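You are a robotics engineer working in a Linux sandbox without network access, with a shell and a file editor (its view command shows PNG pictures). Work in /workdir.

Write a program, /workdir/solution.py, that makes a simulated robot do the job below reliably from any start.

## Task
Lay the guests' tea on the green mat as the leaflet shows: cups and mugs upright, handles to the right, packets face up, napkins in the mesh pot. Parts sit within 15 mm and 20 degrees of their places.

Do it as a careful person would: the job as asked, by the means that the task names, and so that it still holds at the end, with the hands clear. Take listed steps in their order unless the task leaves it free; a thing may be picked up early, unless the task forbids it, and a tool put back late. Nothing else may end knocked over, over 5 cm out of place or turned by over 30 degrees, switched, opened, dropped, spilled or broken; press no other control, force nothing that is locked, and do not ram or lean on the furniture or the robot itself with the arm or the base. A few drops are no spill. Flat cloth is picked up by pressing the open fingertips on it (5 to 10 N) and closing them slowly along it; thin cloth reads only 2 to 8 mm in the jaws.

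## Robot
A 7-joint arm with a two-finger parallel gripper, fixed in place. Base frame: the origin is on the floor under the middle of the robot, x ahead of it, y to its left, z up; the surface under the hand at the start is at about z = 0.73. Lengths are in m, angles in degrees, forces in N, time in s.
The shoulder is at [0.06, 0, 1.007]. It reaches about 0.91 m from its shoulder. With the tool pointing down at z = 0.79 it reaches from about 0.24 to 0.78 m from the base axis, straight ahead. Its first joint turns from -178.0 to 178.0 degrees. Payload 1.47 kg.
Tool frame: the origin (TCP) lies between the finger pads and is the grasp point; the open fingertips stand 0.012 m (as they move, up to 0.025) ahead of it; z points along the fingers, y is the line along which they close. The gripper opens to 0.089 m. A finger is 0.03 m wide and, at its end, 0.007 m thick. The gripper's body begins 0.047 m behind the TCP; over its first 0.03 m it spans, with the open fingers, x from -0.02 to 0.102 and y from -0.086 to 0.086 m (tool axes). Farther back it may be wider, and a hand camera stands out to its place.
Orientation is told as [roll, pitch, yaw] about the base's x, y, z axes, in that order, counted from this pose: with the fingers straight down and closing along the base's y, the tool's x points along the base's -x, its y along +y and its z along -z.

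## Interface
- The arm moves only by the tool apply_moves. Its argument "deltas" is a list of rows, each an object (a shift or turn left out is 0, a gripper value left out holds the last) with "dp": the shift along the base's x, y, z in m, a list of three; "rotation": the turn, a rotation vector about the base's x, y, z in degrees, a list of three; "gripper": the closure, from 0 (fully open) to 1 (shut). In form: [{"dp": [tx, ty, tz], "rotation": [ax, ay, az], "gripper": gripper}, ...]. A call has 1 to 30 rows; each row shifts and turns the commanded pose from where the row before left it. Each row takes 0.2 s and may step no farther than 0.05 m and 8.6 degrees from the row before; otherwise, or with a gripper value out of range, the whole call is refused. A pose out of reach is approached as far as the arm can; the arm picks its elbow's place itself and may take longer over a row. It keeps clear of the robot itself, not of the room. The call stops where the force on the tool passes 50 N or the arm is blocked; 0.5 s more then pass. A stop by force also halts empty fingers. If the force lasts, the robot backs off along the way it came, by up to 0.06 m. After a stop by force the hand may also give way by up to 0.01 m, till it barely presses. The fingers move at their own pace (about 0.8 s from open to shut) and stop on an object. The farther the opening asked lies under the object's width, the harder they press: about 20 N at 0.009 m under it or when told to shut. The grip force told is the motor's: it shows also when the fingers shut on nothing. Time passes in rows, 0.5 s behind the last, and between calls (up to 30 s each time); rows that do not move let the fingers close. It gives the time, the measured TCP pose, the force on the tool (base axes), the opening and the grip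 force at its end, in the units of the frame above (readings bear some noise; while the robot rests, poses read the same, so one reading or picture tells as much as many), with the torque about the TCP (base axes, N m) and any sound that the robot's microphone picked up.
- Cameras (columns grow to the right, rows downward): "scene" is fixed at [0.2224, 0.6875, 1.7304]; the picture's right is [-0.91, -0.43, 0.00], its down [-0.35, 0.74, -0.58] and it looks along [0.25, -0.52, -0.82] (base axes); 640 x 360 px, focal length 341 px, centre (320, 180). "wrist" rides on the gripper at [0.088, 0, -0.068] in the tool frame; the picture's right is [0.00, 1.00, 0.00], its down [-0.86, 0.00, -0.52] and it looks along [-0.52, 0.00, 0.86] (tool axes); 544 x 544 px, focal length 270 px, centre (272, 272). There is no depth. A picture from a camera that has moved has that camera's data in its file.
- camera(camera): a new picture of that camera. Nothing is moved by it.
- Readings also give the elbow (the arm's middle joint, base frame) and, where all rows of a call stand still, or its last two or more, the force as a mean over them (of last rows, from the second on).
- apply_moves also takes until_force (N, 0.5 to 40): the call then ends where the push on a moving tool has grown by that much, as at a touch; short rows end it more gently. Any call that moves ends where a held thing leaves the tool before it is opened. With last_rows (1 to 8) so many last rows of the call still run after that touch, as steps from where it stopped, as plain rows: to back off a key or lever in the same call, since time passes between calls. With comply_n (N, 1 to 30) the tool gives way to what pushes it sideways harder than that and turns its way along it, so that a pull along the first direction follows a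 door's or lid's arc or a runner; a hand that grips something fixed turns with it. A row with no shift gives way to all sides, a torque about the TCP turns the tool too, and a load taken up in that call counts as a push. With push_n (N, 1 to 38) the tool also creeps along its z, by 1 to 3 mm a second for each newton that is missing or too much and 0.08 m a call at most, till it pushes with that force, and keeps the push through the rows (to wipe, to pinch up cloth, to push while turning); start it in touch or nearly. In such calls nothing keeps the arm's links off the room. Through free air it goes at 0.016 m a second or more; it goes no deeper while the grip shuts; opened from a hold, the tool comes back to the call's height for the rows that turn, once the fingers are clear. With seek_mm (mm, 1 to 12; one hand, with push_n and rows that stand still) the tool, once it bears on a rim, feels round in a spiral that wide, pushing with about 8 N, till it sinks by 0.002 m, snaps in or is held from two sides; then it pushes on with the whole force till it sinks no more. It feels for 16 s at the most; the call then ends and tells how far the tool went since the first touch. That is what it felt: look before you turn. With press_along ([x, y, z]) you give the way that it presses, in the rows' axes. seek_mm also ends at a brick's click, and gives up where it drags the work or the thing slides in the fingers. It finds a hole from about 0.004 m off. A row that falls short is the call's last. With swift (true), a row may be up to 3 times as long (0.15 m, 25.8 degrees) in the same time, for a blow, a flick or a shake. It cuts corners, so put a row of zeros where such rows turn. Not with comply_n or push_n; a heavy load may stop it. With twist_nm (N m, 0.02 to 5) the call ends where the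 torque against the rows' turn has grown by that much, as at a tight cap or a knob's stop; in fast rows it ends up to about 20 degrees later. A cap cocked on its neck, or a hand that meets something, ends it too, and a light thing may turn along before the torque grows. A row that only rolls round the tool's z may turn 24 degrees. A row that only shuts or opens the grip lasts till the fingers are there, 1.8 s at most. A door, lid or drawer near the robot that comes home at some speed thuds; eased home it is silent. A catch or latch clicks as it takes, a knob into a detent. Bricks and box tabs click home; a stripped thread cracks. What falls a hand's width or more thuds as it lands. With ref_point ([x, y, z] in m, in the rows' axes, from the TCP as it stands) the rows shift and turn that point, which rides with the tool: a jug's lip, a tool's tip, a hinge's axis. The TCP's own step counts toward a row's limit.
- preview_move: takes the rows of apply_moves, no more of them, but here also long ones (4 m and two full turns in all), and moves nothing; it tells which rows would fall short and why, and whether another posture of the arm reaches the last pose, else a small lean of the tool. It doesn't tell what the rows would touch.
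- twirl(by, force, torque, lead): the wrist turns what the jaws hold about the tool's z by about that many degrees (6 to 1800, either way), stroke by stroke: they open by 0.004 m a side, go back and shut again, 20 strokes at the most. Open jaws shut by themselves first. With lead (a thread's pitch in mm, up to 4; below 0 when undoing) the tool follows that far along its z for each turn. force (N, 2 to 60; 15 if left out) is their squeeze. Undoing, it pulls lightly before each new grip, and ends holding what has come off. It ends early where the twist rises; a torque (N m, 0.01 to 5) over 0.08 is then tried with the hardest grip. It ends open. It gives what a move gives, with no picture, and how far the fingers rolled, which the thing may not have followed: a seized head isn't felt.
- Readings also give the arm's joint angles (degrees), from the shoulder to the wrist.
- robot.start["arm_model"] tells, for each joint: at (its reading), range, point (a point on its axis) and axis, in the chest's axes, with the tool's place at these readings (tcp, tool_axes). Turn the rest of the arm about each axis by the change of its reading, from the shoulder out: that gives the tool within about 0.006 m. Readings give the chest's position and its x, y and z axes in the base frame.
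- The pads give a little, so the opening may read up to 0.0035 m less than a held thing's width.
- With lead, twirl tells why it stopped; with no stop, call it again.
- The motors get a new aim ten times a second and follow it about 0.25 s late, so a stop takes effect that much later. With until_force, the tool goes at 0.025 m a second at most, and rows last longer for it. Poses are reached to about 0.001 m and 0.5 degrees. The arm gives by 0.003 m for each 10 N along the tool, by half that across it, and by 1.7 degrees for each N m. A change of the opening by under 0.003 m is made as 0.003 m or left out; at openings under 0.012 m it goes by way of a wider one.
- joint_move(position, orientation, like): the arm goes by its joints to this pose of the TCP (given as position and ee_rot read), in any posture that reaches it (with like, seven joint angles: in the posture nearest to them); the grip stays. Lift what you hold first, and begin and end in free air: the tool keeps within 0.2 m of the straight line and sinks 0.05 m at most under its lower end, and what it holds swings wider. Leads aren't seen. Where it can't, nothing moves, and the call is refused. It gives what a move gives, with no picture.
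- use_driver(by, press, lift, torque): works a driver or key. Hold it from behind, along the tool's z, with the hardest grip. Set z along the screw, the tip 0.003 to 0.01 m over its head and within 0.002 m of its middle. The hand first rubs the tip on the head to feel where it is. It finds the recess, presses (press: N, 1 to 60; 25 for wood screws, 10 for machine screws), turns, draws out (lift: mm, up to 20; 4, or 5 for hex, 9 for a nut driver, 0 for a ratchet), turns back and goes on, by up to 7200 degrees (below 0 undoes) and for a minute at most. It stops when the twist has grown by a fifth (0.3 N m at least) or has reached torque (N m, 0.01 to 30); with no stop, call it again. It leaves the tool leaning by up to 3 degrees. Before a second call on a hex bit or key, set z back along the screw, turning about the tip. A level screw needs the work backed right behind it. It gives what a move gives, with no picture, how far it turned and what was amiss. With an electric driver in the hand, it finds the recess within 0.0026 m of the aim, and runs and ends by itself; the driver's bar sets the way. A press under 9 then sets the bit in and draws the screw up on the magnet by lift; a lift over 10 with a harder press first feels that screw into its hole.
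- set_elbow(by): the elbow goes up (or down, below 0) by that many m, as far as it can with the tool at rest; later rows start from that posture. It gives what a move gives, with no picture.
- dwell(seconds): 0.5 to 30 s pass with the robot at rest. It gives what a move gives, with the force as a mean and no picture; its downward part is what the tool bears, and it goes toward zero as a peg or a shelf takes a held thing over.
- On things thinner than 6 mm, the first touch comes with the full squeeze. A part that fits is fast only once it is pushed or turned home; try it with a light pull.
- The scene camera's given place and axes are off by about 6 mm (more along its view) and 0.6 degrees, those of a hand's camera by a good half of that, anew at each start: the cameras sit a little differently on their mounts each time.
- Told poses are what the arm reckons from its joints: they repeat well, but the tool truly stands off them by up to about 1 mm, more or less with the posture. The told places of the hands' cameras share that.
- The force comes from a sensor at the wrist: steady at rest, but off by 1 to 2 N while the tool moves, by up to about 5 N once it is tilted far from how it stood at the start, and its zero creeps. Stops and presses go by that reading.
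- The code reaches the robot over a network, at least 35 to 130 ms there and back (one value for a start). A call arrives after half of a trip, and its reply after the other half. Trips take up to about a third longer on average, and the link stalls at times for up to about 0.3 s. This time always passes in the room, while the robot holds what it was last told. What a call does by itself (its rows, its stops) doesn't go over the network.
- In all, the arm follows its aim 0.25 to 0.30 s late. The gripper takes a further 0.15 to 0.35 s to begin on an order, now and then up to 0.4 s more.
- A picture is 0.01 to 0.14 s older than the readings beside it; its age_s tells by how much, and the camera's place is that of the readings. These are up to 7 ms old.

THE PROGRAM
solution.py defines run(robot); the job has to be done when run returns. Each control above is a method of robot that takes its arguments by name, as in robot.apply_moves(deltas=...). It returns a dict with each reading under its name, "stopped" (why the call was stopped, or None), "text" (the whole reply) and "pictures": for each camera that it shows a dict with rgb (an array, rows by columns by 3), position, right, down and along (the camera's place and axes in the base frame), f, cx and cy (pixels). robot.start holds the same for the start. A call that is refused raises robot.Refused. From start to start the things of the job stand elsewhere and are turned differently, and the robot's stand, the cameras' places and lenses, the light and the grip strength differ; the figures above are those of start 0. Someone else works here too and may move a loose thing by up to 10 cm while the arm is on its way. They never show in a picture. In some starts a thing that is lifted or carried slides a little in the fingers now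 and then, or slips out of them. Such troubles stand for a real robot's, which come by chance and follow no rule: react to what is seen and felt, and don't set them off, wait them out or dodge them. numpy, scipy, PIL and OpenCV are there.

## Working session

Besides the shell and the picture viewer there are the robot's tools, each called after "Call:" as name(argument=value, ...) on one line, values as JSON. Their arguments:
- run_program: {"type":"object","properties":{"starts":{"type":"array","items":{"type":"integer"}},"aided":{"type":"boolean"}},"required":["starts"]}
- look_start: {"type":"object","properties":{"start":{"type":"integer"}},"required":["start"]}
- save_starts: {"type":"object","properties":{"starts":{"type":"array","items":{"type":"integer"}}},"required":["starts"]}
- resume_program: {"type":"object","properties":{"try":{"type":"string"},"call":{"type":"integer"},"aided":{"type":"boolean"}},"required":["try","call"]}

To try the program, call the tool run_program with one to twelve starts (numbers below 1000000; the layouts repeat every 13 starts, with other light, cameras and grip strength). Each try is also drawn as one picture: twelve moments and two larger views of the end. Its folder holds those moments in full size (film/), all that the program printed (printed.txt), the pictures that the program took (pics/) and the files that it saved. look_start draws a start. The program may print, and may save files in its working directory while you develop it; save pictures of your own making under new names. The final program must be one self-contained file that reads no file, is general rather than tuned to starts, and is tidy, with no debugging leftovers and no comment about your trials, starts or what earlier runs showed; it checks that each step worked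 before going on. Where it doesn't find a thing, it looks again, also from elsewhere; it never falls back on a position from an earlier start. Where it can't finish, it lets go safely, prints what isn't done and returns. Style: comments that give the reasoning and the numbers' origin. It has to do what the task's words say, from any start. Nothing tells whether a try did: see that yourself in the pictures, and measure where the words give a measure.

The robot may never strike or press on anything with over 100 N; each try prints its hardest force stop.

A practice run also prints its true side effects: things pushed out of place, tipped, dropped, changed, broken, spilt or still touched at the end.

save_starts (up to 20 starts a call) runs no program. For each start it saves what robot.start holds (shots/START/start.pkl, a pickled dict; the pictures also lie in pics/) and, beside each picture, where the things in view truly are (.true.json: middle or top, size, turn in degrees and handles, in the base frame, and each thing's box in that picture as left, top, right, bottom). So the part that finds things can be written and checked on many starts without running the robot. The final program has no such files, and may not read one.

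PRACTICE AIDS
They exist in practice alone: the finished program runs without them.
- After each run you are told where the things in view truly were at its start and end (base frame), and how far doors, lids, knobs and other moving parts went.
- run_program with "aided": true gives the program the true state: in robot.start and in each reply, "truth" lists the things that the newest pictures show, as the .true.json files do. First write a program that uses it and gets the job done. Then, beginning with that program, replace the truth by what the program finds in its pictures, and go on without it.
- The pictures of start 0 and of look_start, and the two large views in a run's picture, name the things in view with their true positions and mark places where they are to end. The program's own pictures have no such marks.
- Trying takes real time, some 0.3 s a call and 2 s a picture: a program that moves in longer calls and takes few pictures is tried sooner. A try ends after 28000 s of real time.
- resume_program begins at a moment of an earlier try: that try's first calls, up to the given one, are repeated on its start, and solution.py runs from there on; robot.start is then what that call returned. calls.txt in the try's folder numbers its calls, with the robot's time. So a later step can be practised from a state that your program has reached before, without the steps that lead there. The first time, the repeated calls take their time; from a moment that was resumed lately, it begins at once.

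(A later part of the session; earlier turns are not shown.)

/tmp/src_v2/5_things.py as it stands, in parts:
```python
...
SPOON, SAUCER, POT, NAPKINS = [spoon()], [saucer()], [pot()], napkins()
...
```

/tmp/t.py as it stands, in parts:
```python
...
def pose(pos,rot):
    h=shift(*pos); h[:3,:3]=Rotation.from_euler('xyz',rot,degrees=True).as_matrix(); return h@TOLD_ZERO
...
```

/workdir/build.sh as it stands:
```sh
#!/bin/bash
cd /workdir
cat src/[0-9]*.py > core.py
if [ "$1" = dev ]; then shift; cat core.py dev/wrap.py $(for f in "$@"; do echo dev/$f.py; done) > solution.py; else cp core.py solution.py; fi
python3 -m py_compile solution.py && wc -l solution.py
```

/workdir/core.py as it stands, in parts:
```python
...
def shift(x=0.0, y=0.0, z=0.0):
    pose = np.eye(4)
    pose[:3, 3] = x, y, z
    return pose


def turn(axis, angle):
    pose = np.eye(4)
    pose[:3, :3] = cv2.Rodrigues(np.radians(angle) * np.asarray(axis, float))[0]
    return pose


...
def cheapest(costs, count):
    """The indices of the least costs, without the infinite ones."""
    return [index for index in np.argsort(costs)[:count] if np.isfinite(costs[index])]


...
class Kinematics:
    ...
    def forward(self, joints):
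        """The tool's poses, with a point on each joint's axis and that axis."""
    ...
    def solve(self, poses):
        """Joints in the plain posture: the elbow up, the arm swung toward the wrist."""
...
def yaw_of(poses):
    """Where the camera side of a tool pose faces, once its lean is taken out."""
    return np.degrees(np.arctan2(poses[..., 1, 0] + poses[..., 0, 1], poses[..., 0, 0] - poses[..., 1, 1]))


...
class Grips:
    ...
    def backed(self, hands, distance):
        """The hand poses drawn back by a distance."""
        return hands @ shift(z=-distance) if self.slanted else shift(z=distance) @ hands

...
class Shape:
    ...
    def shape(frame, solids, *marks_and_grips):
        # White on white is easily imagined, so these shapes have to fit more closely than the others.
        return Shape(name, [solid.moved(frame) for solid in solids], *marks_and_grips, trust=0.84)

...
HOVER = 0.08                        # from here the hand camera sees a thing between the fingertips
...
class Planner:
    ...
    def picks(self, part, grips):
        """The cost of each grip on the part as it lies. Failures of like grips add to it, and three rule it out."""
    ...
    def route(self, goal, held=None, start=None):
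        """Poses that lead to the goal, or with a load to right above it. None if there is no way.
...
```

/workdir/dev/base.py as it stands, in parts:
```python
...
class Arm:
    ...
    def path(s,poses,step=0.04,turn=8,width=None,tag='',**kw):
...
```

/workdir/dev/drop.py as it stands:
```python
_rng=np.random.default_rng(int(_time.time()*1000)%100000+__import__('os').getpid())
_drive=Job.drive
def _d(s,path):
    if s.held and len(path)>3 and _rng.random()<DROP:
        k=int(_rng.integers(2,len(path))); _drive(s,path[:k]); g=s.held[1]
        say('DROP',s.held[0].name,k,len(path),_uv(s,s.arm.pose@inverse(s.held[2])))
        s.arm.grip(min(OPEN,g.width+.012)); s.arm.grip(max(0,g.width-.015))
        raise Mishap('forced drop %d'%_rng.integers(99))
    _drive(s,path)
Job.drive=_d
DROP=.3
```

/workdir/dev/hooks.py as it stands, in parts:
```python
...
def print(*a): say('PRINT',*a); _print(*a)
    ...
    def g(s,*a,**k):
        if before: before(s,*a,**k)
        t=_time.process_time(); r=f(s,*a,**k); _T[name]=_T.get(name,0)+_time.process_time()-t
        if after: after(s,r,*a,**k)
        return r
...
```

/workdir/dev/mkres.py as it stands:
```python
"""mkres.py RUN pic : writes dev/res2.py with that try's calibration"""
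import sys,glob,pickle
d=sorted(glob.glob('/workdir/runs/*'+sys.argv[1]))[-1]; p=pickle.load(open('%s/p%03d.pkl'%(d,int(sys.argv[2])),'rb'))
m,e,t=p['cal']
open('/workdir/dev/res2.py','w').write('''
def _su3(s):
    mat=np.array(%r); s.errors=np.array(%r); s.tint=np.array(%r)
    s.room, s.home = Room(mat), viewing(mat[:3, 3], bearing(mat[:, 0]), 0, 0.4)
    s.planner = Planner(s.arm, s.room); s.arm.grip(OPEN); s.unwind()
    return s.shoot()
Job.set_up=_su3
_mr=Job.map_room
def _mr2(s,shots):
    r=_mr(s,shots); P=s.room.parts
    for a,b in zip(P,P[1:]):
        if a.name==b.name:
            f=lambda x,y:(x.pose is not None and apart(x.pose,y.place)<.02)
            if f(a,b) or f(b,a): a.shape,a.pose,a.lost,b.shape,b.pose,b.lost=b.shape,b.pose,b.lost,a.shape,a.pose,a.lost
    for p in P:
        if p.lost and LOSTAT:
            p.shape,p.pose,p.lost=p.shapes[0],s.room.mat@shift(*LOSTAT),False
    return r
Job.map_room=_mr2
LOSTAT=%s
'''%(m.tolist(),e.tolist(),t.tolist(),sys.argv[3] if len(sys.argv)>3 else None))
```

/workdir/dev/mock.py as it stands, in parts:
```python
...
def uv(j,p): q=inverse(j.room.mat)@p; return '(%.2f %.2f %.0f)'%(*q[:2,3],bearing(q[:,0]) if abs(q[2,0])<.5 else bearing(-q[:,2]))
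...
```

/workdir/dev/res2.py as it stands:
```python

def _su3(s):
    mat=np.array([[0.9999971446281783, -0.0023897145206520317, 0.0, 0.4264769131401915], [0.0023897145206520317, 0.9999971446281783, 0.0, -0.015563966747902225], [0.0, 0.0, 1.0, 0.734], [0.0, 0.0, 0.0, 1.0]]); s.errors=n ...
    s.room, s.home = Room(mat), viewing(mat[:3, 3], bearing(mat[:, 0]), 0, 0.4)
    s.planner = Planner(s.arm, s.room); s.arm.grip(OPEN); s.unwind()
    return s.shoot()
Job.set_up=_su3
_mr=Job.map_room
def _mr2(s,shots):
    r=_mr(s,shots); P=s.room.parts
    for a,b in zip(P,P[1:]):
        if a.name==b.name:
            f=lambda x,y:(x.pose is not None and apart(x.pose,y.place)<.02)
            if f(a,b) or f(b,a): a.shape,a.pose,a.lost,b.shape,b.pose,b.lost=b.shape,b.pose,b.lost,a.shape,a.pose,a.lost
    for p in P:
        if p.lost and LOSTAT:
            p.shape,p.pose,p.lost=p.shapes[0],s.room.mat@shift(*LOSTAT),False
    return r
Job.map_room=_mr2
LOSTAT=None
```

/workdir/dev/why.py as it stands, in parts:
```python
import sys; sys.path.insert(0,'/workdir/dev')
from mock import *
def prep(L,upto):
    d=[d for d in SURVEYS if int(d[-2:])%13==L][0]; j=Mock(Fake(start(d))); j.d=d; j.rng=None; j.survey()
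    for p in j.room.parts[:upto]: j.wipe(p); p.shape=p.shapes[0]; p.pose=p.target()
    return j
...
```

```bash
cd /workdir && cat > /tmp/nfw.py <<'E'
import sys; sys.path.insert(0,'/workdir/dev')
from why import *
j=prep(3,11+1); r=j.room; P={}
def put(p,u,v,z,y,sh=None): p.pose=r.mat@shift(u,v,z)@turn(Z,y); p.shape=sh or p.shapes[0]
parts=r.parts
put(parts[6],-.072,-.144,0,0); put(parts[7],-.065,-.389,-.004,-90); put(parts[12],-.026,-.295,-.004,180,NAPKINS[2])
print([(p.name,uv(j,p.pose)) for p in parts[5:]], r.mat[:3,3])
K=j.arm.kinematics; q=np.array([-28,-31,20,157,-7,50,83.]); pose=K.forward(q[None])[0][0]
p=parts[6]; g=p.shape.grips; c=j.planner.picks(p,g)
j.arm.width=.0164
for i in cheapest(c,6):
    goal=g.backed(p.pose@g.hands[i],HOVER); qq=K.solve(goal[None])[0][0]
    j.arm.aim,j.arm.joints=pose,q; a=j.planner.route(goal) is not None
    j.arm.aim,j.arm.joints=j.home,K.solve(j.home[None])[0][0]; b=j.planner.route(goal) is not None
    print(g.hands[i][:3,3].round(3),round(yaw_of(g.hands[i])),round(c[i],2),qq.round(),a,b)
E
python3 /tmp/nfw.py
```

```text
[('saucer', '(-0.08 0.14 0)'), ('saucer', '(-0.07 -0.14 0)'), ('cup', '(-0.07 -0.39 -90)'), ('cup', '(-0.08 0.14 -90)'), ('spoon', '(-0.08 -0.18 0)'), ('spoon', '(-0.08 0.07 0)'), ('pot', '(-0.04 0.00 0)'), ('napkins', '(-0.03 -0.29 180)')] [ 0.42697839 -0.01604637  0.73384097]
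[-0.031 -0.054  0.03 ] 150 1.53 [-68.  14.  -1. 131.  36.  71. 118.] True True
[-0.061 -0.016  0.03 ] -75 2.12 [-72. -19.  -6. 171.  61.  51. -52.] False False
[-0.031 -0.054  0.03 ] -30 2.16 [-68.  14.  -1. 131.  36.  71. -62.] True True
```

```bash
cd /workdir && python3 dev/mkres.py 050_start181 97 "(-0.03,0.1)"; ./build.sh dev hooks res2
```

```text
2224 solution.py
```

Call:
resume_program(try="050_start181", call=831, aided=true)

```text
start 181: the program ran to its end; ended at 2111 s after 281 calls; force stops 0; side effects: none; picture: runs/055_start181/film.png
truly, at the start (base frame, m): banded saucer middle [0.321, -0.28, 0.74], turned 16.0 degrees; banded cup middle [0.321, 0.397, 0.762], turned -174.0 degrees; banded mug middle [0.428, 0.397, 0.77], turned -174.0 degrees; brass spoon middle [0.704, 0.266, 0.733], turned 161.0 degrees; banded saucer middle [0.309, -0.438, 0.74], turned 101.0 degrees; banded cup middle [0.321, 0.304, 0.762], turned 177.0 degrees; banded mug middle [0.429, 0.305, 0.77], turned 177.0 degrees; brass spoon middle [0.535, 0.129, 0.737], turned -173.0 degrees; orange snack packet middle [0.494, -0.365, 0.741], turned -90.0 degrees; purple snack packet middle [0.482, -0.456, 0.741], turned 102.0 degrees; blue snack packet middle [0.49, -0.257, 0.741], turned -102.0 degrees; small mesh pot middle [0.563, 0.267, 0.774], turned -179.0 degrees; napkin bundle middle [0.624, -0.354, 0.739], turned 9.0 degrees; green tea mat middle [0.427, -0.015, 0.732], turned -90.0 degrees; tea setting leaflet middle [0.743, -0.027, 0.863], turned -96.0 degrees
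truly, at the end (base frame, m): banded saucer middle [0.354, 0.134, 0.744], turned -14.0 degrees; banded cup middle [0.355, 0.124, 0.766], turned -93.0 degrees; banded mug middle [0.512, 0.138, 0.77], turned -92.0 degrees; brass spoon middle [0.351, 0.052, 0.737], turned 0.0 degrees; banded saucer middle [0.351, -0.122, 0.744], turned 117.0 degrees; banded cup middle [0.351, -0.132, 0.766], turned -92.0 degrees; banded mug middle [0.512, -0.182, 0.77], turned -89.0 degrees; brass spoon middle [0.35, -0.193, 0.737], turned 0.0 degrees; orange snack packet middle [0.509, 0.06, 0.745], turned -90.0 degrees; purple snack packet middle [0.51, -0.015, 0.745], turned -90.0 degrees; blue snack packet middle [0.509, -0.091, 0.745], turned -90.0 degrees; small mesh pot middle [0.383, -0.015, 0.778], turned -179.0 degrees; napkin bundle middle [0.382, -0.015, 0.796], turned 90.0 degrees; green tea mat middle [0.427, -0.015, 0.732], turned -90.0 degrees; tea setting leaflet middle [0.743, -0.027, 0.863], turned -96.0 degrees; cup tray middle [0.379, 0.351, 0.738], turned -90.0 degrees
mishap fetch cup | the jaws did not close on it
```

```bash
cd /workdir && rm -rf /tmp/src_v11 && cp -r src /tmp/src_v11 && ./build.sh dev hooks && awk 'length>120{print FILENAME": "FNR}' src/*.py; cat dev/l.sh; ls dev; df -h /workdir | tail -1; du -sh runs
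```

```text
2204 solution.py
#!/bin/bash
# l.sh [run-prefix] [pattern]: compact log
d=$(ls -d /workdir/runs/$1* | tail -1)
sed -E "s/np.float64//g; s/, /,/g" $d/log.txt | grep -E "${2:-.}" | cut -c1-${3:-190}
all.sh
base.py
cal3.py
cal4.py
cal_old.txt
calset.py
chk.py
cover.py
crop.py
data.py
drop.py
drops.py
e1.py
e2.py
e3.py
e4.py
e5.py
e6.py
e7.py
ed.py
edge.py
fallen.py
g.py
hooks.py
l.sh
lean.py
m.py
m2.py
mkres.py
mock.py
onsaucer.py
prop.py
res.py
res2.py
sc.py
show.py
slide.py
stuck.py
t0.py
t1.py
t10.py
t11.py
t12.py
t13.py
t14.py
t15.py
t16.py
t17.py
t18.py
t2.py
t3.py
t4.py
t5.py
t6.py
t7.py
t8.py
t9.py
un.py
ushow.py
v.py
vis0.py
why.py
wrap.py
/dev/vda        252G   14G   68G  17% /
12G	runs
```

Call:
run_program(starts=[184,185,186,187,188,189,190,191,192,193,194,195], aided=true)

```text
start 184: the program ran to its end; ended at 1264 s after 648 calls; force stops 0; side effects: none; picture: runs/056_start184/film.png
truly, at the start (base frame, m): banded saucer middle [0.324, -0.21, 0.74], turned 168.0 degrees; banded cup middle [0.316, 0.457, 0.762], turned -174.0 degrees; banded mug middle [0.423, 0.457, 0.77], turned -174.0 degrees; brass spoon middle [0.528, 0.197, 0.737], turned 160.0 degrees; banded saucer middle [0.326, -0.366, 0.74], turned 60.0 degrees; banded cup middle [0.316, 0.365, 0.762], turned 177.0 degrees; banded mug middle [0.423, 0.365, 0.77], turned 177.0 degrees; brass spoon middle [0.729, 0.415, 0.736], turned -177.0 degrees; orange snack packet middle [0.477, -0.267, 0.741], turned -90.0 degrees; purple snack packet middle [0.502, -0.355, 0.741], turned -100.0 degrees; blue snack packet middle [0.504, -0.175, 0.741], turned -87.0 degrees; small mesh pot middle [0.559, 0.371, 0.774], turned 173.0 degrees; napkin bundle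 middle [0.694, -0.246, 0.739], turned 32.0 degrees; green tea mat middle [0.427, 0.085, 0.732], turned -90.0 degrees; tea setting leaflet middle [0.716, 0.125, 0.863], turned -91.0 degrees
truly, at the end (base frame, m): banded saucer middle [0.352, 0.222, 0.744], turned 138.0 degrees; banded cup middle [0.352, 0.211, 0.766], turned -89.0 degrees; banded mug middle [0.51, 0.239, 0.77], turned -91.0 degrees; brass spoon middle [0.351, -0.094, 0.737], turned 1.0 degrees; banded saucer middle [0.353, -0.019, 0.744], turned 104.0 degrees; banded cup middle [0.353, -0.03, 0.766], turned -88.0 degrees; banded mug middle [0.513, -0.08, 0.77], turned -92.0 degrees; brass spoon middle [0.349, 0.153, 0.737], turned 1.0 degrees; orange snack packet middle [0.509, 0.161, 0.745], turned -89.0 degrees; purple snack packet middle [0.509, 0.086, 0.745], turned -90.0 degrees; blue snack packet middle [0.511, 0.01, 0.745], turned -90.0 degrees; small mesh pot middle [0.383, 0.084, 0.778], turned 173.0 degrees; napkin bundle middle [0.384, 0.083, 0.796], turned 91.0 degrees; green tea mat middle [0.427, 0.085, 0.732], turned -90.0 degrees; tea setting leaflet middle [0.716, 0.125, 0.863], turned -91.0 degrees; cup tray middle [0.374, 0.411, 0.738], turned -90.0 degrees
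truly, parts that move: yellow mailer right inner wall turns from 90 (shut) to 0 (open) degrees: 0 at the start, 0 to 0 on the way, 0 at the end; yellow mailer right wall top turns from 90 (shut) to 0 (open) degrees: 0 at the start, 0 to 0 on the way, 0 at the end; yellow mailer right front ear turns from 90 (shut) to 0 (open) degrees: -0 at the start, -0 to -0 on the way, -0 at the end

start 185: the program ran to its end; ended at 1312 s after 689 calls; force stops 0; side effects: none; picture: runs/056_start185/film.png
truly, at the start (base frame, m): banded saucer middle [0.345, -0.268, 0.74], turned -121.0 degrees; banded cup middle [0.32, 0.4, 0.762], turned -169.0 degrees; banded mug middle [0.427, 0.408, 0.77], turned -169.0 degrees; brass spoon middle [0.666, 0.346, 0.733], turned -115.0 degrees; banded saucer middle [0.314, -0.433, 0.74], turned 41.0 degrees; banded cup middle [0.327, 0.308, 0.762], turned -178.0 degrees; banded mug middle [0.434, 0.317, 0.77], turned -178.0 degrees; brass spoon middle [0.499, 0.116, 0.737], turned -126.0 degrees; orange snack packet middle [0.506, -0.366, 0.741], turned -88.0 degrees; purple snack packet middle [0.483, -0.451, 0.741], turned -84.0 degrees; blue snack packet middle [0.499, -0.289, 0.741], turned -89.0 degrees; small mesh pot middle [0.573, 0.278, 0.774], turned -176.0 degrees; napkin bundle middle [0.662, -0.337, 0.739], turned -26.0 degrees; green tea mat middle [0.427, -0.015, 0.732], turned -90.0 degrees; tea setting leaflet middle [0.702, 0.003, 0.863], turned -90.0 degrees
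truly, at the end (base frame, m): banded saucer middle [0.35, 0.122, 0.744], turned -151.0 degrees; banded cup middle [0.349, 0.111, 0.766], turned -92.0 degrees; banded mug middle [0.51, 0.138, 0.77], turned -89.0 degrees; brass spoon middle [0.349, 0.052, 0.737], turned 0.0 degrees; banded saucer middle [0.353, -0.123, 0.744], turned 42.0 degrees; banded cup middle [0.353, -0.134, 0.766], turned -92.0 degrees; banded mug middle [0.513, -0.179, 0.77], turned -91.0 degrees; brass spoon middle [0.352, -0.194, 0.737], turned 1.0 degrees; orange snack packet middle [0.509, 0.061, 0.745], turned -90.0 degrees; purple snack packet middle [0.509, -0.015, 0.745], turned -90.0 degrees; blue snack packet middle [0.51, -0.09, 0.745], turned -89.0 degrees; small mesh pot middle [0.383, -0.015, 0.778], turned -175.0 degrees; napkin bundle middle [0.382, -0.015, 0.796], turned -89.0 degrees; green tea mat middle [0.427, -0.015, 0.732], turned -90.0 degrees; tea setting leaflet middle [0.702, 0.003, 0.863], turned -90.0 degrees
truly, parts that move: yellow mailer right inner wall turns from 90 (shut) to 0 (open) degrees: 0 at the start, 0 to 0 on the way, 0 at the end

start 186: the program ran to its end; ended at 1428 s after 757 calls; force stops 0; side effects: none; picture: runs/056_start186/film.png
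truly, at the start (base frame, m): banded saucer middle [0.34, -0.147, 0.74], turned 180.0 degrees; banded cup middle [0.317, 0.515, 0.762], turned -172.0 degrees; banded mug middle [0.424, 0.518, 0.77], turned -172.0 degrees; brass spoon middle [0.475, 0.236, 0.737], turned -160.0 degrees; banded saucer middle [0.346, -0.291, 0.74], turned -128.0 degrees; banded cup middle [0.319, 0.423, 0.762], turned 179.0 degrees; banded mug middle [0.427, 0.426, 0.77], turned 179.0 degrees; brass spoon middle [0.397, 0.307, 0.737], turned 178.0 degrees; orange snack packet middle [0.507, -0.209, 0.741], turned -92.0 degrees; purple snack packet middle [0.522, -0.315, 0.741], turned -90.0 degrees; blue snack packet middle [0.504, -0.123, 0.741], turned -89.0 degrees; small mesh pot middle [0.766, 0.423, 0.774], turned 92.0 degrees; napkin bundle middle [0.723, -0.177, 0.739], turned 27.0 degrees; cup tray middle [0.376, 0.471, 0.738], turned -88.0 degrees; green tea mat middle [0.427, 0.135, 0.732], turned -90.0 degrees; spoon rest middle [0.561, 0.529, 0.735], turned -90.0 degrees
truly, at the end (base frame, m): banded saucer middle [0.351, 0.273, 0.744], turned 149.0 degrees; banded cup middle [0.351, 0.261, 0.766], turned -85.0 degrees; banded mug middle [0.512, 0.288, 0.77], turned -89.0 degrees; brass spoon middle [0.351, -0.044, 0.737], turned 0.0 degrees; banded saucer middle [0.351, 0.03, 0.744], turned -99.0 degrees; banded cup middle [0.351, 0.019, 0.766], turned -91.0 degrees; banded mug middle [0.513, -0.03, 0.77], turned -88.0 degrees; brass spoon middle [0.35, 0.202, 0.737], turned 0.0 degrees; orange snack packet middle [0.507, 0.211, 0.745], turned -89.0 degrees; purple snack packet middle [0.508, 0.135, 0.745], turned -90.0 degrees; blue snack packet middle [0.507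, 0.059, 0.745], turned -90.0 degrees; small mesh pot middle [0.382, 0.133, 0.778], turned 29.0 degrees; napkin bundle middle [0.381, 0.131, 0.796], turned 90.0 degrees; green tea mat middle [0.427, 0.135, 0.732], turned -90.0 degrees; tea setting leaflet middle [0.719, 0.125, 0.863], turned -93.0 degrees; cup tray middle [0.376, 0.471, 0.738], turned -88.0 degrees
mishap fetch orange packet | the arm stopped (stopped in row 11: the held thing left the 
mishap fetch blue packet | the jaws did not close on it
mishap fetch spoon | the arm stopped (stopped in row 7: the held thing left the t

start 187: the program ran to its end; ended at 1380 s after 702 calls; force stops 0; side effects: none; picture: runs/056_start187/film.png
truly, at the start (base frame, m): banded saucer middle [0.328, -0.231, 0.74], turned -111.0 degrees; banded cup middle [0.326, 0.446, 0.762], turned 178.0 degrees; banded mug middle [0.432, 0.43, 0.77], turned 178.0 degrees; brass spoon middle [0.76, 0.398, 0.733], turned -108.0 degrees; banded saucer middle [0.31, -0.386, 0.74], turned -180.0 degrees; banded cup middle [0.313, 0.354, 0.762], turned 169.0 degrees; banded mug middle [0.419, 0.339, 0.77], turned 169.0 degrees; brass spoon middle [0.554, 0.223, 0.737], turned -150.0 degrees; orange snack packet middle [0.485, -0.306, 0.741], turned -86.0 degrees; purple snack packet middle [0.49, -0.407, 0.741], turned -96.0 degrees; blue snack packet middle [0.504, -0.223, 0.741], turned -89.0 degrees; small mesh pot middle [0.573, 0.319, 0.774], turned -178.0 degrees; napkin bundle middle [0.679, -0.321, 0.739], turned -24.0 degrees; green tea mat middle [0.427, 0.035, 0.732], turned -90.0 degrees; tea setting leaflet middle [0.737, 0.013, 0.863], turned -96.0 degrees; cup tray middle [0.377,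 0.392, 0.738], turned -98.0 degrees
truly, at the end (base frame, m): banded saucer middle [0.351, 0.175, 0.744], turned -141.0 degrees; banded cup middle [0.352, 0.163, 0.766], turned -88.0 degrees; banded mug middle [0.512, 0.189, 0.77], turned -89.0 degrees; brass spoon middle [0.349, 0.103, 0.737], turned 0.0 degrees; banded saucer middle [0.352, -0.071, 0.744], turned 180.0 degrees; banded cup middle [0.353, -0.082, 0.766], turned -89.0 degrees; banded mug middle [0.512, -0.13, 0.77], turned -88.0 degrees; brass spoon middle [0.35, -0.144, 0.737], turned 0.0 degrees; orange snack packet middle [0.51, 0.11, 0.745], turned -90.0 degrees; purple snack packet middle [0.509, 0.035, 0.745], turned -90.0 degrees; blue snack packet middle [0.509, -0.04, 0.745], turned -90.0 degrees; small mesh pot middle [0.382, 0.035, 0.778], turned -178.0 degrees; napkin bundle middle [0.381, 0.034, 0.796], turned -90.0 degrees; green tea mat middle [0.427, 0.035, 0.732], turned -90.0 degrees; tea setting leaflet middle [0.737, 0.013, 0.863], turned -96.0 degrees; cup tray middle [0.377, 0.392, 0.738], turned -98.0 degrees
truly, parts that move: yellow mailer right inner wall turns from 90 (shut) to 0 (open) degrees: 0 at the start, 0 to 0 on the way, 0 at the end; yellow mailer right front ear turns from 90 (shut) to 0 (open) degrees: -0 at the start, -0 to -0 on the way, -0 at the end

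start 188: the program ran to its end; ended at 1484 s after 747 calls; force stops 0; side effects: none; picture: runs/056_start188/film.png
truly, at the start (base frame, m): banded saucer middle [0.438, -0.217, 0.74], turned -180.0 degrees; banded cup middle [0.404, 0.462, 0.762], turned -174.0 degrees; banded mug middle [0.511, 0.462, 0.77], turned -174.0 degrees; brass spoon middle [0.448, 0.567, 0.733], turned -173.0 degrees; banded saucer middle [0.445, -0.36, 0.74], turned 101.0 degrees; banded cup middle [0.404, 0.369, 0.762], turned 177.0 degrees; banded mug middle [0.512, 0.37, 0.77], turned 177.0 degrees; brass spoon middle [0.862, 0.335, 0.733], turned -124.0 degrees; orange snack packet middle [0.61, -0.261, 0.741], turned -80.0 degrees; purple snack packet middle [0.589, -0.362, 0.741], turned -85.0 degrees; blue snack packet middle [0.599, -0.173, 0.741], turned -89.0 degrees; small mesh pot middle [0.69, 0.375, 0.774], turned -171.0 degrees; napkin bundle middle [0.767, -0.249, 0.739], turned 11.0 degrees; cup tray middle [0.462, 0.416, 0.738], turned -90.0 degrees; green tea mat middle [0.527, 0.085, 0.732], turned -90.0 degrees; spoon rest middle [0.661, 0.479, 0.735], turned -90.0 degrees
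truly, at the end (base frame, m): banded saucer middle [0.452, 0.225, 0.744], turned -120.0 degrees; banded cup middle [0.452, 0.213, 0.766], turned -92.0 degrees; banded mug middle [0.611, 0.237, 0.77], turned -92.0 degrees; brass spoon middle [0.449, 0.153, 0.737], turned 0.0 degrees; banded saucer middle [0.452, -0.02, 0.744], turned 131.0 degrees; banded cup middle [0.451, -0.032, 0.766], turned -93.0 degrees; banded mug middle [0.612, -0.08, 0.77], turned -90.0 degrees; brass spoon middle [0.45, -0.093, 0.737], turned 0.0 degrees; orange snack packet middle [0.61, 0.16, 0.745], turned -90.0 degrees; purple snack packet middle [0.609, 0.085, 0.745], turned -90.0 degrees; blue snack packet middle [0.609, 0.01, 0.745], turned -90.0 degrees; small mesh pot middle [0.483, 0.084, 0.778], turned -171.0 degrees; napkin bundle middle [0.482, 0.083, 0.796], turned -90.0 degrees; green tea mat middle [0.527, 0.085, 0.732], turned -90.0 degrees; tea setting leaflet middle [0.807, 0.044, 0.863], turned -89.0 degrees; cup tray middle [0.462, 0.416, 0.738], turned -90.0 degrees
truly, parts that move: yellow mailer right inner wall turns from 90 (shut) to 0 (open) degrees: 0 at the start, 0 to 0 on the way, 0 at the end

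start 189: the program ran to its end; ended at 1439 s after 747 calls; force stops 0; side effects: none; picture: runs/056_start189/film.png
truly, at the start (base frame, m): banded saucer middle [0.348, -0.269, 0.74], turned 66.0 degrees; banded cup middle [0.328, 0.454, 0.762], turned -174.0 degrees; banded mug middle [0.435, 0.454, 0.77], turned -174.0 degrees; brass spoon middle [0.551, 0.362, 0.744], turned -83.0 degrees; banded saucer middle [0.384, -0.421, 0.74], turned 73.0 degrees; banded cup middle [0.328, 0.362, 0.762], turned 177.0 degrees; banded mug middle [0.435, 0.362, 0.77], turned 177.0 degrees; brass spoon middle [0.597, 0.518, 0.733], turned -39.0 degrees; orange snack packet middle [0.492, -0.308, 0.741], turned -88.0 degrees; purple snack packet middle [0.611, -0.413, 0.741], turned -90.0 degrees; blue snack packet middle [0.51, -0.223, 0.741], turned -88.0 degrees; small mesh pot middle [0.716, 0.32, 0.774], turned -17.0 degrees; napkin bundle middle [0.723, -0.278, 0.739], turned -28.0 degrees; spoon rest middle [0.572, 0.363, 0.735], turned -83.0 degrees; cup tray middle [0.386, 0.409, 0.738], turned -90.0 degrees; green tea mat middle [0.427, 0.035, 0.732], turned -90.0 degrees
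truly, at the end (base frame, m): banded saucer middle [0.352, 0.175, 0.744], turned 110.0 degrees; banded cup middle [0.352, 0.164, 0.766], turned -85.0 degrees; banded mug middle [0.512, 0.189, 0.77], turned -89.0 degrees; brass spoon middle [0.349, -0.143, 0.737], turned 0.0 degrees; banded saucer middle [0.353, -0.072, 0.744], turned 108.0 degrees; banded cup middle [0.353, -0.082, 0.766], turned -92.0 degrees; banded mug middle [0.512, -0.129, 0.77], turned -89.0 degrees; brass spoon middle [0.35, 0.102, 0.737], turned 0.0 degrees; orange snack packet middle [0.51, 0.11, 0.745], turned -90.0 degrees; purple snack packet middle [0.509, 0.035, 0.745], turned -90.0 degrees; blue snack packet middle [0.51, -0.04, 0.745], turned -90.0 degrees; small mesh pot middle [0.382, 0.036, 0.778], turned -45.0 degrees; napkin bundle middle [0.381, 0.035, 0.796], turned 91.0 degrees; green tea mat middle [0.427, 0.035, 0.732], turned -90.0 degrees; tea setting leaflet middle [0.727, 0.026, 0.863], turned -92.0 degrees
truly, parts that move: yellow mailer right inner wall turns from 90 (shut) to 0 (open) degrees: 0 at the start, 0 to 0 on the way, 0 at the end; yellow mailer right front ear turns from 90 (shut) to 0 (open) degrees: -0 at the start, -0 to -0 on the way, -0 at the end
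mishap fetch mug | the arm stopped (stopped in row 8: the held thing left the t
mishap fetch mug | the arm stopped (stopped in row 10: the held thing left the 
mishap fetch saucer | the arm stopped (stopped in row 6: the held thing left the t
mishap fetch pot | the arm stopped (stopped in row 8: the held thing left the t

start 190: the program ran to its end; ended at 1301 s after 671 calls; force stops 0; side effects: none; picture: runs/056_start190/film.png
truly, at the start (base frame, m): banded saucer middle [0.359, -0.165, 0.74], turned 178.0 degrees; banded cup middle [0.377, 0.474, 0.762], turned 180.0 degrees; banded mug middle [0.484, 0.463, 0.77], turned 180.0 degrees; brass spoon middle [0.618, 0.397, 0.744], turned -83.0 degrees; banded saucer middle [0.379, -0.323, 0.74], turned -63.0 degrees; banded cup middle [0.367, 0.383, 0.762], turned 171.0 degrees; banded mug middle [0.474, 0.372, 0.77], turned 171.0 degrees; brass spoon middle [0.68, 0.456, 0.733], turned -82.0 degrees; orange snack packet middle [0.539, -0.261, 0.741], turned -92.0 degrees; purple snack packet middle [0.574, -0.362, 0.741], turned -86.0 degrees; blue snack packet middle [0.541, -0.183, 0.741], turned -89.0 degrees; small mesh pot middle [0.749, 0.396, 0.774], turned 77.0 degrees; napkin bundle middle [0.707, -0.237, 0.739], turned -24.0 degrees; green tea mat middle [0.477, 0.085, 0.732], turned -90.0 degrees; tea setting leaflet middle [0.781, 0.062, 0.863], turned -94.0 degrees
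truly, at the end (base frame, m): banded saucer middle [0.402, 0.226, 0.744], turned 134.0 degrees; banded cup middle [0.402, 0.215, 0.766], turned -90.0 degrees; banded mug middle [0.562, 0.238, 0.77], turned -90.0 degrees; brass spoon middle [0.401, -0.092, 0.737], turned 0.0 degrees; banded saucer middle [0.401, -0.017, 0.744], turned -63.0 degrees; banded cup middle [0.401, -0.027, 0.766], turned -91.0 degrees; banded mug middle [0.562, -0.081, 0.77], turned -89.0 degrees; brass spoon middle [0.402, 0.153, 0.737], turned -1.0 degrees; orange snack packet middle [0.56, 0.16, 0.745], turned -90.0 degrees; purple snack packet middle [0.56, 0.085, 0.745], turned -90.0 degrees; blue snack packet middle [0.56, 0.01, 0.745], turned -90.0 degrees; small mesh pot middle [0.432, 0.085, 0.778], turned 92.0 degrees; napkin bundle middle [0.429, 0.085, 0.796], turned -90.0 degrees; green tea mat middle [0.477, 0.085, 0.732], turned -90.0 degrees; tea setting leaflet middle [0.781, 0.062, 0.863], turned -94.0 degrees; spoon rest middle [0.567, 0.361, 0.735], turned -126.0 degrees
truly, parts that move: yellow mailer right inner wall turns from 90 (shut) to 0 (open) degrees: 0 at the start, 0 to 0 on the way, 0 at the end
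mishap fetch purple packet | the jaws did not close on it
mishap fetch mug | the arm stopped (stopped in row 11: the held thing left the 
mishap look spoon | it is no longer where it was

start 191: the program ran to its end; ended at 1350 s after 677 calls; force stops 0; side effects: none; picture: runs/056_start191/film.png
truly, at the start (base frame, m): banded saucer middle [0.488, 0.082, 0.74], turned 143.0 degrees; banded cup middle [-0.034, 0.57, 0.762], turned -135.0 degrees; banded mug middle [0.049, 0.637, 0.77], turned -135.0 degrees; brass spoon middle [0.316, 0.773, 0.733], turned -65.0 degrees; banded saucer middle [0.595, -0.028, 0.74], turned -139.0 degrees; banded cup middle [0.023, 0.498, 0.762], turned -144.0 degrees; banded mug middle [0.107, 0.565, 0.77], turned -144.0 degrees; brass spoon middle [0.219, 0.441, 0.737], turned 38.0 degrees; orange snack packet middle [0.654, 0.141, 0.741], turned -41.0 degrees; purple snack packet middle [0.726, 0.077, 0.741], turned -44.0 degrees; blue snack packet middle [0.58, 0.181, 0.741], turned -43.0 degrees; small mesh pot middle [0.255, 0.614, 0.774], turned -139.0 degrees; napkin bundle middle [0.754, 0.225, 0.739], turned 43.0 degrees; green tea mat middle [0.348, 0.327, 0.732], turned -45.0 degrees
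truly, at the end (base frame, m): banded saucer middle [0.196, 0.372, 0.744], turned -157.0 degrees; banded cup middle [0.203, 0.364, 0.766], turned -43.0 degrees; banded mug middle [0.298, 0.496, 0.77], turned -44.0 degrees; brass spoon middle [0.245, 0.32, 0.737], turned 45.0 degrees; banded saucer middle [0.37, 0.197, 0.744], turned -124.0 degrees; banded cup middle [0.376, 0.189, 0.766], turned -50.0 degrees; banded mug middle [0.524, 0.272, 0.77], turned -43.0 degrees; brass spoon middle [0.419, 0.146, 0.737], turned 45.0 degrees; orange snack packet middle [0.352, 0.438, 0.745], turned -45.0 degrees; purple snack packet middle [0.405, 0.385, 0.745], turned -45.0 degrees; blue snack packet middle [0.459, 0.332, 0.745], turned -44.0 degrees; small mesh pot middle [0.316, 0.295, 0.778], turned -138.0 degrees; napkin bundle middle [0.315, 0.295, 0.796], turned 135.0 degrees; green tea mat middle [0.348, 0.327, 0.732], turned -45.0 degrees; tea setting leaflet middle [0.552, 0.527, 0.863], turned -42.0 degrees
truly, parts that move: yellow mailer right inner wall turns from 90 (shut) to 0 (open) degrees: 0 at the start, 0 to 0 on the way, 0 at the end

start 192: the program ran to its end; ended at 1353 s after 706 calls; force stops 0; side effects: none; picture: runs/056_start192/film.png
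truly, at the start (base frame, m): banded saucer middle [0.313, -0.208, 0.74], turned -81.0 degrees; banded cup middle [0.313, 0.44, 0.762], turned -171.0 degrees; banded mug middle [0.42, 0.445, 0.77], turned -171.0 degrees; brass spoon middle [0.512, 0.162, 0.737], turned -109.0 degrees; banded saucer middle [0.341, -0.377, 0.74], turned 56.0 degrees; banded cup middle [0.317, 0.348, 0.762], turned 180.0 degrees; banded mug middle [0.424, 0.353, 0.77], turned 180.0 degrees; brass spoon middle [0.658, 0.506, 0.733], turned -21.0 degrees; orange snack packet middle [0.495, -0.311, 0.741], turned -91.0 degrees; purple snack packet middle [0.548, -0.413, 0.741], turned -89.0 degrees; blue snack packet middle [0.482, -0.23, 0.741], turned -84.0 degrees; small mesh pot middle [0.556, 0.31, 0.774], turned -178.0 degrees; napkin bundle middle [0.597, -0.267, 0.739], turned 1.0 degrees; green tea mat middle [0.427, 0.035, 0.732], turned -90.0 degrees; tea setting leaflet middle [0.729, 0.039, 0.863], turned -93.0 degrees
truly, at the end (base frame, m): banded saucer middle [0.351, 0.175, 0.744], turned -36.0 degrees; banded cup middle [0.35, 0.166, 0.766], turned -93.0 degrees; banded mug middle [0.512, 0.188, 0.77], turned -89.0 degrees; brass spoon middle [0.348, -0.143, 0.737], turned 0.0 degrees; banded saucer middle [0.353, -0.068, 0.744], turned 56.0 degrees; banded cup middle [0.352, -0.08, 0.766], turned -88.0 degrees; banded mug middle [0.513, -0.13, 0.77], turned -84.0 degrees; brass spoon middle [0.351, 0.103, 0.737], turned 0.0 degrees; orange snack packet middle [0.509, 0.11, 0.745], turned -90.0 degrees; purple snack packet middle [0.509, 0.034, 0.745], turned -90.0 degrees; blue snack packet middle [0.509, -0.04, 0.745], turned -90.0 degrees; small mesh pot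 middle [0.383, 0.035, 0.778], turned -179.0 degrees; napkin bundle middle [0.381, 0.034, 0.796], turned 90.0 degrees; green tea mat middle [0.427, 0.035, 0.732], turned -90.0 degrees; tea setting leaflet middle [0.729, 0.039, 0.863], turned -93.0 degrees; cup tray middle [0.373, 0.397, 0.738], turned -87.0 degrees
truly, parts that move: yellow mailer right inner wall turns from 90 (shut) to 0 (open) degrees: 0 at the start, 0 to 0 on the way, 0 at the end; yellow mailer right front ear turns from 90 (shut) to 0 (open) degrees: -0 at the start, -0 to -0 on the way, -0 at the end; yellow mailer right lid wing turns from 90 (shut) to 0 (open) degrees: 0 at the start, 0 to 0 on the way, 0 at the end
mishap fetch spoon | the arm stopped (stopped in row 6: the held thing left the t
mishap fetch mug | the arm stopped (stopped in row 6: the held thing left the t

start 193: the program ran to its end; ended at 1214 s after 629 calls; force stops 0; side effects: none; picture: runs/056_start193/film.png
truly, at the start (base frame, m): banded saucer middle [0.309, -0.305, 0.741], turned 39.0 degrees; banded cup middle [0.321, 0.318, 0.762], turned -177.0 degrees; banded mug middle [0.428, 0.312, 0.77], turned -177.0 degrees; brass spoon middle [0.561, 0.414, 0.743], turned 73.0 degrees; banded saucer middle [0.34, -0.463, 0.74], turned 171.0 degrees; banded cup middle [0.316, 0.226, 0.762], turned 174.0 degrees; banded mug middle [0.423, 0.22, 0.77], turned 174.0 degrees; brass spoon middle [0.743, 0.285, 0.733], turned -125.0 degrees; orange snack packet middle [0.48, -0.406, 0.741], turned -93.0 degrees; purple snack packet middle [0.497, -0.503, 0.741], turned -98.0 degrees; blue snack packet middle [0.504, -0.323, 0.741], turned -89.0 degrees; small mesh pot middle [0.559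, 0.225, 0.774], turned 179.0 degrees; napkin bundle middle [0.623, -0.404, 0.739], turned 15.0 degrees; cup tray middle [0.376, 0.269, 0.738], turned -93.0 degrees; green tea mat middle [0.427, -0.065, 0.732], turned -90.0 degrees; tea setting leaflet middle [0.731, -0.063, 0.863], turned -95.0 degrees
truly, at the end (base frame, m): banded saucer middle [0.35, 0.074, 0.744], turned -6.0 degrees; banded cup middle [0.35, 0.063, 0.766], turned -92.0 degrees; banded mug middle [0.511, 0.087, 0.77], turned -91.0 degrees; brass spoon middle [0.35, 0.001, 0.737], turned 0.0 degrees; banded saucer middle [0.351, -0.172, 0.744], turned -175.0 degrees; banded cup middle [0.352, -0.184, 0.766], turned -88.0 degrees; banded mug middle [0.512, -0.231, 0.77], turned -89.0 degrees; brass spoon middle [0.35, -0.244, 0.737], turned 0.0 degrees; orange snack packet middle [0.509, 0.009, 0.745], turned -90.0 degrees; purple snack packet middle [0.509, -0.065, 0.745], turned -90.0 degrees; blue snack packet middle [0.51, -0.14, 0.745], turned -90.0 degrees; small mesh pot middle [0.381, -0.065, 0.778], turned 179.0 degrees; napkin bundle middle [0.38, -0.066, 0.796], turned 90.0 degrees; green tea mat middle [0.427, -0.065, 0.732], turned -90.0 degrees; tea setting leaflet middle [0.731, -0.063, 0.863], turned -95.0 degrees; cup tray middle [0.376, 0.269, 0.738], turned -93.0 degrees
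truly, parts that move: yellow mailer right inner wall turns from 90 (shut) to 0 (open) degrees: 0 at the start, 0 to 0 on the way, 0 at the end

start 194: the program ran to its end; ended at 1266 s after 650 calls; force stops 0; side effects: none; picture: runs/056_start194/film.png
truly, at the start (base frame, m): banded saucer middle [0.321, -0.28, 0.74], turned 16.0 degrees; banded cup middle [0.321, 0.397, 0.762], turned -174.0 degrees; banded mug middle [0.428, 0.397, 0.77], turned -174.0 degrees; brass spoon middle [0.704, 0.266, 0.733], turned 161.0 degrees; banded saucer middle [0.309, -0.438, 0.74], turned 101.0 degrees; banded cup middle [0.321, 0.304, 0.762], turned 177.0 degrees; banded mug middle [0.429, 0.305, 0.77], turned 177.0 degrees; brass spoon middle [0.535, 0.129, 0.737], turned -173.0 degrees; orange snack packet middle [0.494, -0.365, 0.741], turned -90.0 degrees; purple snack packet middle [0.482, -0.456, 0.741], turned 102.0 degrees; blue snack packet middle [0.49, -0.257, 0.741], turned -102.0 degrees; small mesh pot middle [0.563, 0.267, 0.774], turned -179.0 degrees; napkin bundle middle [0.624, -0.354, 0.739], turned 9.0 degrees; green tea mat middle [0.427, -0.015, 0.732], turned -90.0 degrees; tea setting leaflet middle [0.743, -0.027, 0.863], turned -96.0 degrees
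truly, at the end (base frame, m): banded saucer middle [0.352, 0.125, 0.744], turned -15.0 degrees; banded cup middle [0.353, 0.114, 0.766], turned -91.0 degrees; banded mug middle [0.512, 0.138, 0.77], turned -91.0 degrees; brass spoon middle [0.351, 0.052, 0.737], turned 0.0 degrees; banded saucer middle [0.352, -0.121, 0.744], turned 116.0 degrees; banded cup middle [0.353, -0.132, 0.766], turned -91.0 degrees; banded mug middle [0.513, -0.181, 0.77], turned -88.0 degrees; brass spoon middle [0.35, -0.194, 0.737], turned 0.0 degrees; orange snack packet middle [0.51, 0.059, 0.745], turned -90.0 degrees; purple snack packet middle [0.51, -0.016, 0.745], turned -91.0 degrees; blue snack packet middle [0.509, -0.09, 0.745], turned -90.0 degrees; small mesh pot middle [0.383, -0.015, 0.778], turned -179.0 degrees; napkin bundle middle [0.382, -0.016, 0.796], turned 90.0 degrees; green tea mat middle [0.427, -0.015, 0.732], turned -90.0 degrees; tea setting leaflet middle [0.743, -0.027, 0.863], turned -96.0 degrees; cup tray middle [0.379, 0.351, 0.738], turned -90.0 degrees
truly, parts that move: yellow mailer right inner wall turns from 90 (shut) to 0 (open) degrees: 0 at the start, 0 to 0 on the way, 0 at the end; yellow mailer right front ear turns from 90 (shut) to 0 (open) degrees: -0 at the start, -0 to -0 on the way, -0 at the end

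start 195: the program ran to its end; ended at 1360 s after 728 calls; force stops 0; side effects: none; picture: runs/056_start195/film.png
truly, at the start (base frame, m): banded saucer middle [0.387, -0.179, 0.74], turned -131.0 degrees; banded cup middle [0.37, 0.491, 0.762], turned -168.0 degrees; banded mug middle [0.476, 0.503, 0.77], turned -168.0 degrees; brass spoon middle [0.465, 0.272, 0.737], turned 135.0 degrees; banded saucer middle [0.386, -0.351, 0.74], turned -64.0 degrees; banded cup middle [0.38, 0.399, 0.762], turned -177.0 degrees; banded mug middle [0.487, 0.411, 0.77], turned -177.0 degrees; brass spoon middle [0.66, 0.597, 0.733], turned 6.0 degrees; orange snack packet middle [0.544, -0.282, 0.741], turned -96.0 degrees; purple snack packet middle [0.594, -0.363, 0.741], turned 91.0 degrees; blue snack packet middle [0.558, -0.186, 0.741], turned -82.0 degrees; small mesh pot middle [0.747, 0.397, 0.774], turned 27.0 degrees; napkin bundle middle [0.753, -0.231, 0.739], turned 0.0 degrees
truly, at the end (base frame, m): banded saucer middle [0.395, 0.221, 0.744], turned -173.0 degrees; banded cup middle [0.395, 0.209, 0.766], turned -89.0 degrees; banded mug middle [0.562, 0.237, 0.77], turned -88.0 degrees; brass spoon middle [0.4, -0.093, 0.737], turned 1.0 degrees; banded saucer middle [0.401, -0.021, 0.744], turned -19.0 degrees; banded cup middle [0.401, -0.034, 0.766], turned -91.0 degrees; banded mug middle [0.562, -0.08, 0.77], turned -91.0 degrees; brass spoon middle [0.399, 0.152, 0.737], turned 1.0 degrees; orange snack packet middle [0.559, 0.159, 0.745], turned -90.0 degrees; purple snack packet middle [0.559, 0.085, 0.745], turned -89.0 degrees; blue snack packet middle [0.56, 0.01, 0.745], turned -90.0 degrees; small mesh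 pot middle [0.431, 0.084, 0.778], turned 51.0 degrees; napkin bundle middle [0.428, 0.082, 0.796], turned -89.0 degrees; green tea mat middle [0.477, 0.085, 0.732], turned -90.0 degrees; tea setting leaflet middle [0.77, 0.083, 0.863], turned -95.0 degrees; cup tray middle [0.433, 0.452, 0.738], turned -84.0 degrees
truly, parts that move: yellow mailer right inner wall turns from 90 (shut) to 0 (open) degrees: 0 at the start, 0 to 0 on the way, 0 at the end; yellow mailer right lid wing turns from 90 (shut) to 0 (open) degrees: 0 at the start, 0 to 0 on the way, 0 at the end
mishap fetch orange packet | the jaws did not close on it
mishap fetch spoon | the arm stopped (stopped in row 10: the held thing left the 
mishap fetch cup | the arm stopped (stopped in row 5: the held thing left the t
```

```bash
cd /workdir && for s in 186 190 195; do echo == $s; grep -B13 -A14 "packet | the jaws" runs/056_start$s/log.txt | grep -v "set_e\|finds" | cut -c1-135 | sed 's/q\[.*//' ; done
```

```text
== 186
NOT THERE spoon
LOOK blue packet 0 (0.016 -0.340 -0.004 -86) ERR [0.  0.4] dyaw 1 tilt 0 foot 0.730
FETCH blue packet [0.    0.    0.024] yaw 0 lean 0
  #149 apply n1 g t287 p[0.376, -0.2048, 0.8967] F[0.1, 0.2, -0.2] w0.0689/0 
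  #150 apply n12 t290 p[0.3992, -0.2102, 0.874] F[0.4, 0.2, -0.4] w0.0689/0 
  #151 apply n12 t293 p[0.4437, -0.205, 0.8342] F[0.1, 0.2, 0.1] w0.0689/0 
  #152 pic 25 fetch blue packet
  #153 apply n4 u t297 p[0.4438, -0.2049, 0.7659] F[0.0, 0.1, 0.0] w0.0689/0 
  #154 apply n6 u t299 p[0.4438, -0.2049, 0.7542] F[0.1, -0.1, 0.1] w0.0689/0 
  #155 apply n1 g t300 p[0.4437, -0.2049, 0.7542] F[0.1, -0.2, 0.0] w0.0427/0 
  #156 apply n1 g t301 p[0.4437, -0.2049, 0.7542] F[0.0, -0.1, 0.0] w0.0689/0 
  #157 apply n4 t303 p[0.4438, -0.2051, 0.8339] F[0.2, 0.3, -0.6] w0.0689/0 
PRINT mishap fetch blue packet | the jaws did not close on it
  #158 apply n1 g t304 p[0.444, -0.2051, 0.8338] F[-0.1, 0.4, -0.4] w0.0889/0 
  #159 apply n10 t307 p[0.4386, -0.1394, 0.897] F[0.3, -0.2, 0.0] w0.0889/0 
  #160 pic 26 look blue packet
  #161 apply n8 t310 p[0.4448, -0.24, 0.897] F[0.3, 0.1, -0.3] w0.0889/0 
  #162 pic 27 look blue packet
LOOK blue packet 0 (0.022 -0.439 -0.004 -88) ERR [ 1.5 -0.3] dyaw -0 tilt 0 foot 0.730
FETCH blue packet [0.015 0.    0.024] yaw 0 lean 0
  #163 apply n1 g t311 p[0.4447, -0.2397, 0.8968] F[0.3, 0.0, -0.3] w0.0689/0 
  #164 apply n11 t314 p[0.451, -0.32, 0.8344] F[0.2, -0.1, 0.0] w0.0689/0 
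  #165 pic 28 fetch blue packet
  #166 apply n4 u t318 p[0.451, -0.3199, 0.7658] F[0.1, 0.0, 0.0] w0.0689/0 
  #167 apply n6 u t319 p[0.4511, -0.3199, 0.7545] F[0.2, 0.2, -0.2] w0.0689/0 
== 190
FETCH purple packet [0.    0.    0.024] yaw 0 lean 0
  #69 apply n1 g t142 p[0.5075, -0.3617, 0.8972] F[0.2, 0.2, 0.1] w0.0688/0 
  #70 apply n8 t145 p[0.5451, -0.3561, 0.8655] F[0.3, 0.1, 0.3] w0.0688/0 
  #72 apply n8 t148 p[0.572, -0.3612, 0.834] F[0.5, 0.1, 0.2] w0.0688/0 
  #74 pic 13 fetch purple packet
  #75 apply n4 u t152 p[0.572, -0.3609, 0.7657] F[0.4, 0.2, 0.3] w0.0688/0 
  #76 apply n6 u t154 p[0.5723, -0.361, 0.7568] F[0.0, 0.5, 1.4] w0.0688/0 
  #77 apply n1 g t156 p[0.5734, -0.3623, 0.7613] F[0.2, 0.2, 5.6] w0.0436/4 
  #78 apply n1 g t157 p[0.5734, -0.3624, 0.7608] F[0.3, 0.1, 0.6] w0.0684/0 
  #79 apply n4 t159 p[0.5724, -0.3607, 0.8373] F[0.4, 0.1, 0.3] w0.0680/0 
PRINT mishap fetch purple packet | the jaws did not close on it
  #81 apply n1 g t161 p[0.5724, -0.3609, 0.8369] F[0.2, 0.1, -0.1] w0.0889/0 
  #82 apply n12 t164 p[0.5066, -0.3648, 0.8964] F[0.3, 0.3, 0.0] w0.0889/0 
  #83 pic 14 look purple packet
NOT THERE napkins
  #84 apply n7 t167 p[0.5632, -0.3571, 0.8962] F[0.4, 0.4, -0.2] w0.0889/0 
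  #85 pic 15 look purple packet
NOT THERE napkins
LOOK purple packet 0 (0.153 -0.438 -0.004 -12) ERR [-1.1  0.8] dyaw -0 tilt 0 foot 0.730
FETCH purple packet [0.    0.    0.024] yaw 0 lean 0
  #86 apply n1 g t169 p[0.5629, -0.3572, 0.8964] F[0.4, 0.3, -0.2] w0.0688/0 
== 195
FETCH orange packet [0.    0.    0.024] yaw 0 lean 0
  #43 apply n1 g t97 p[0.5028, -0.3332, 0.8967] F[0.1, -0.3, -0.2] w0.0689/0 
  #44 apply n8 t99 p[0.516, -0.3123, 0.8653] F[-0.4, -0.1, 0.0] w0.0689/0 
  #46 apply n8 t102 p[0.5442, -0.283, 0.834] F[0.5, -0.2, 0.2] w0.0689/0 
  #48 pic 10 fetch orange packet
  #49 apply n4 u t107 p[0.5441, -0.2828, 0.7656] F[0.4, 0.5, 0.3] w0.0689/0 
  #50 apply n6 u t109 p[0.5441, -0.2832, 0.7541] F[0.6, 0.2, 0.4] w0.0689/0 
  #51 apply n1 g t110 p[0.5439, -0.2832, 0.7541] F[0.4, 0.1, 0.4] w0.0429/0 
  #52 apply n1 g t111 p[0.5439, -0.2833, 0.7541] F[0.1, 0.4, 0.6] w0.0689/0 
  #53 apply n4 t112 p[0.5436, -0.2832, 0.8339] F[0.2, 0.4, -0.2] w0.0689/0 
PRINT mishap fetch orange packet | the jaws did not close on it
  #55 apply n1 g t114 p[0.5437, -0.2834, 0.8339] F[0.5, 0.2, 0.0] w0.0889/0 
  #56 apply n12 t118 p[0.478, -0.2762, 0.8965] F[0.6, -0.4, 0.5] w0.0889/0 
  #58 pic 11 look orange packet
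NOT THERE napkins
  #59 apply n9 t121 p[0.5701, -0.2565, 0.8963] F[0.8, -0.3, 0.3] w0.0889/0 
  #60 pic 12 look orange packet
LOOK orange packet 0 (0.155 -0.346 -0.004 -8) ERR [-0.6 -0.6] dyaw 0 tilt 0 foot 0.730
FETCH orange packet [0.    0.    0.024] yaw 0 lean 0
  #61 apply n1 g t124 p[0.5699, -0.2566, 0.8965] F[0.7, -0.2, 0.5] w0.0689/0 
  #62 apply n7 t126 p[0.6092, -0.2557, 0.8658] F[0.5, 0.1, 0.8] w0.0689/0 
  #63 apply n7 t128 p[0.6337, -0.2621, 0.8344] F[0.1, 0.4, 0.2] w0.0689/0 
```

```bash
cd /workdir && sed -i 's/^DROP=.*/DROP=.2/' dev/drop.py && ./build.sh dev hooks drop && rm -rf runs/00* runs/01* runs/02*
```

```text
2215 solution.py
```

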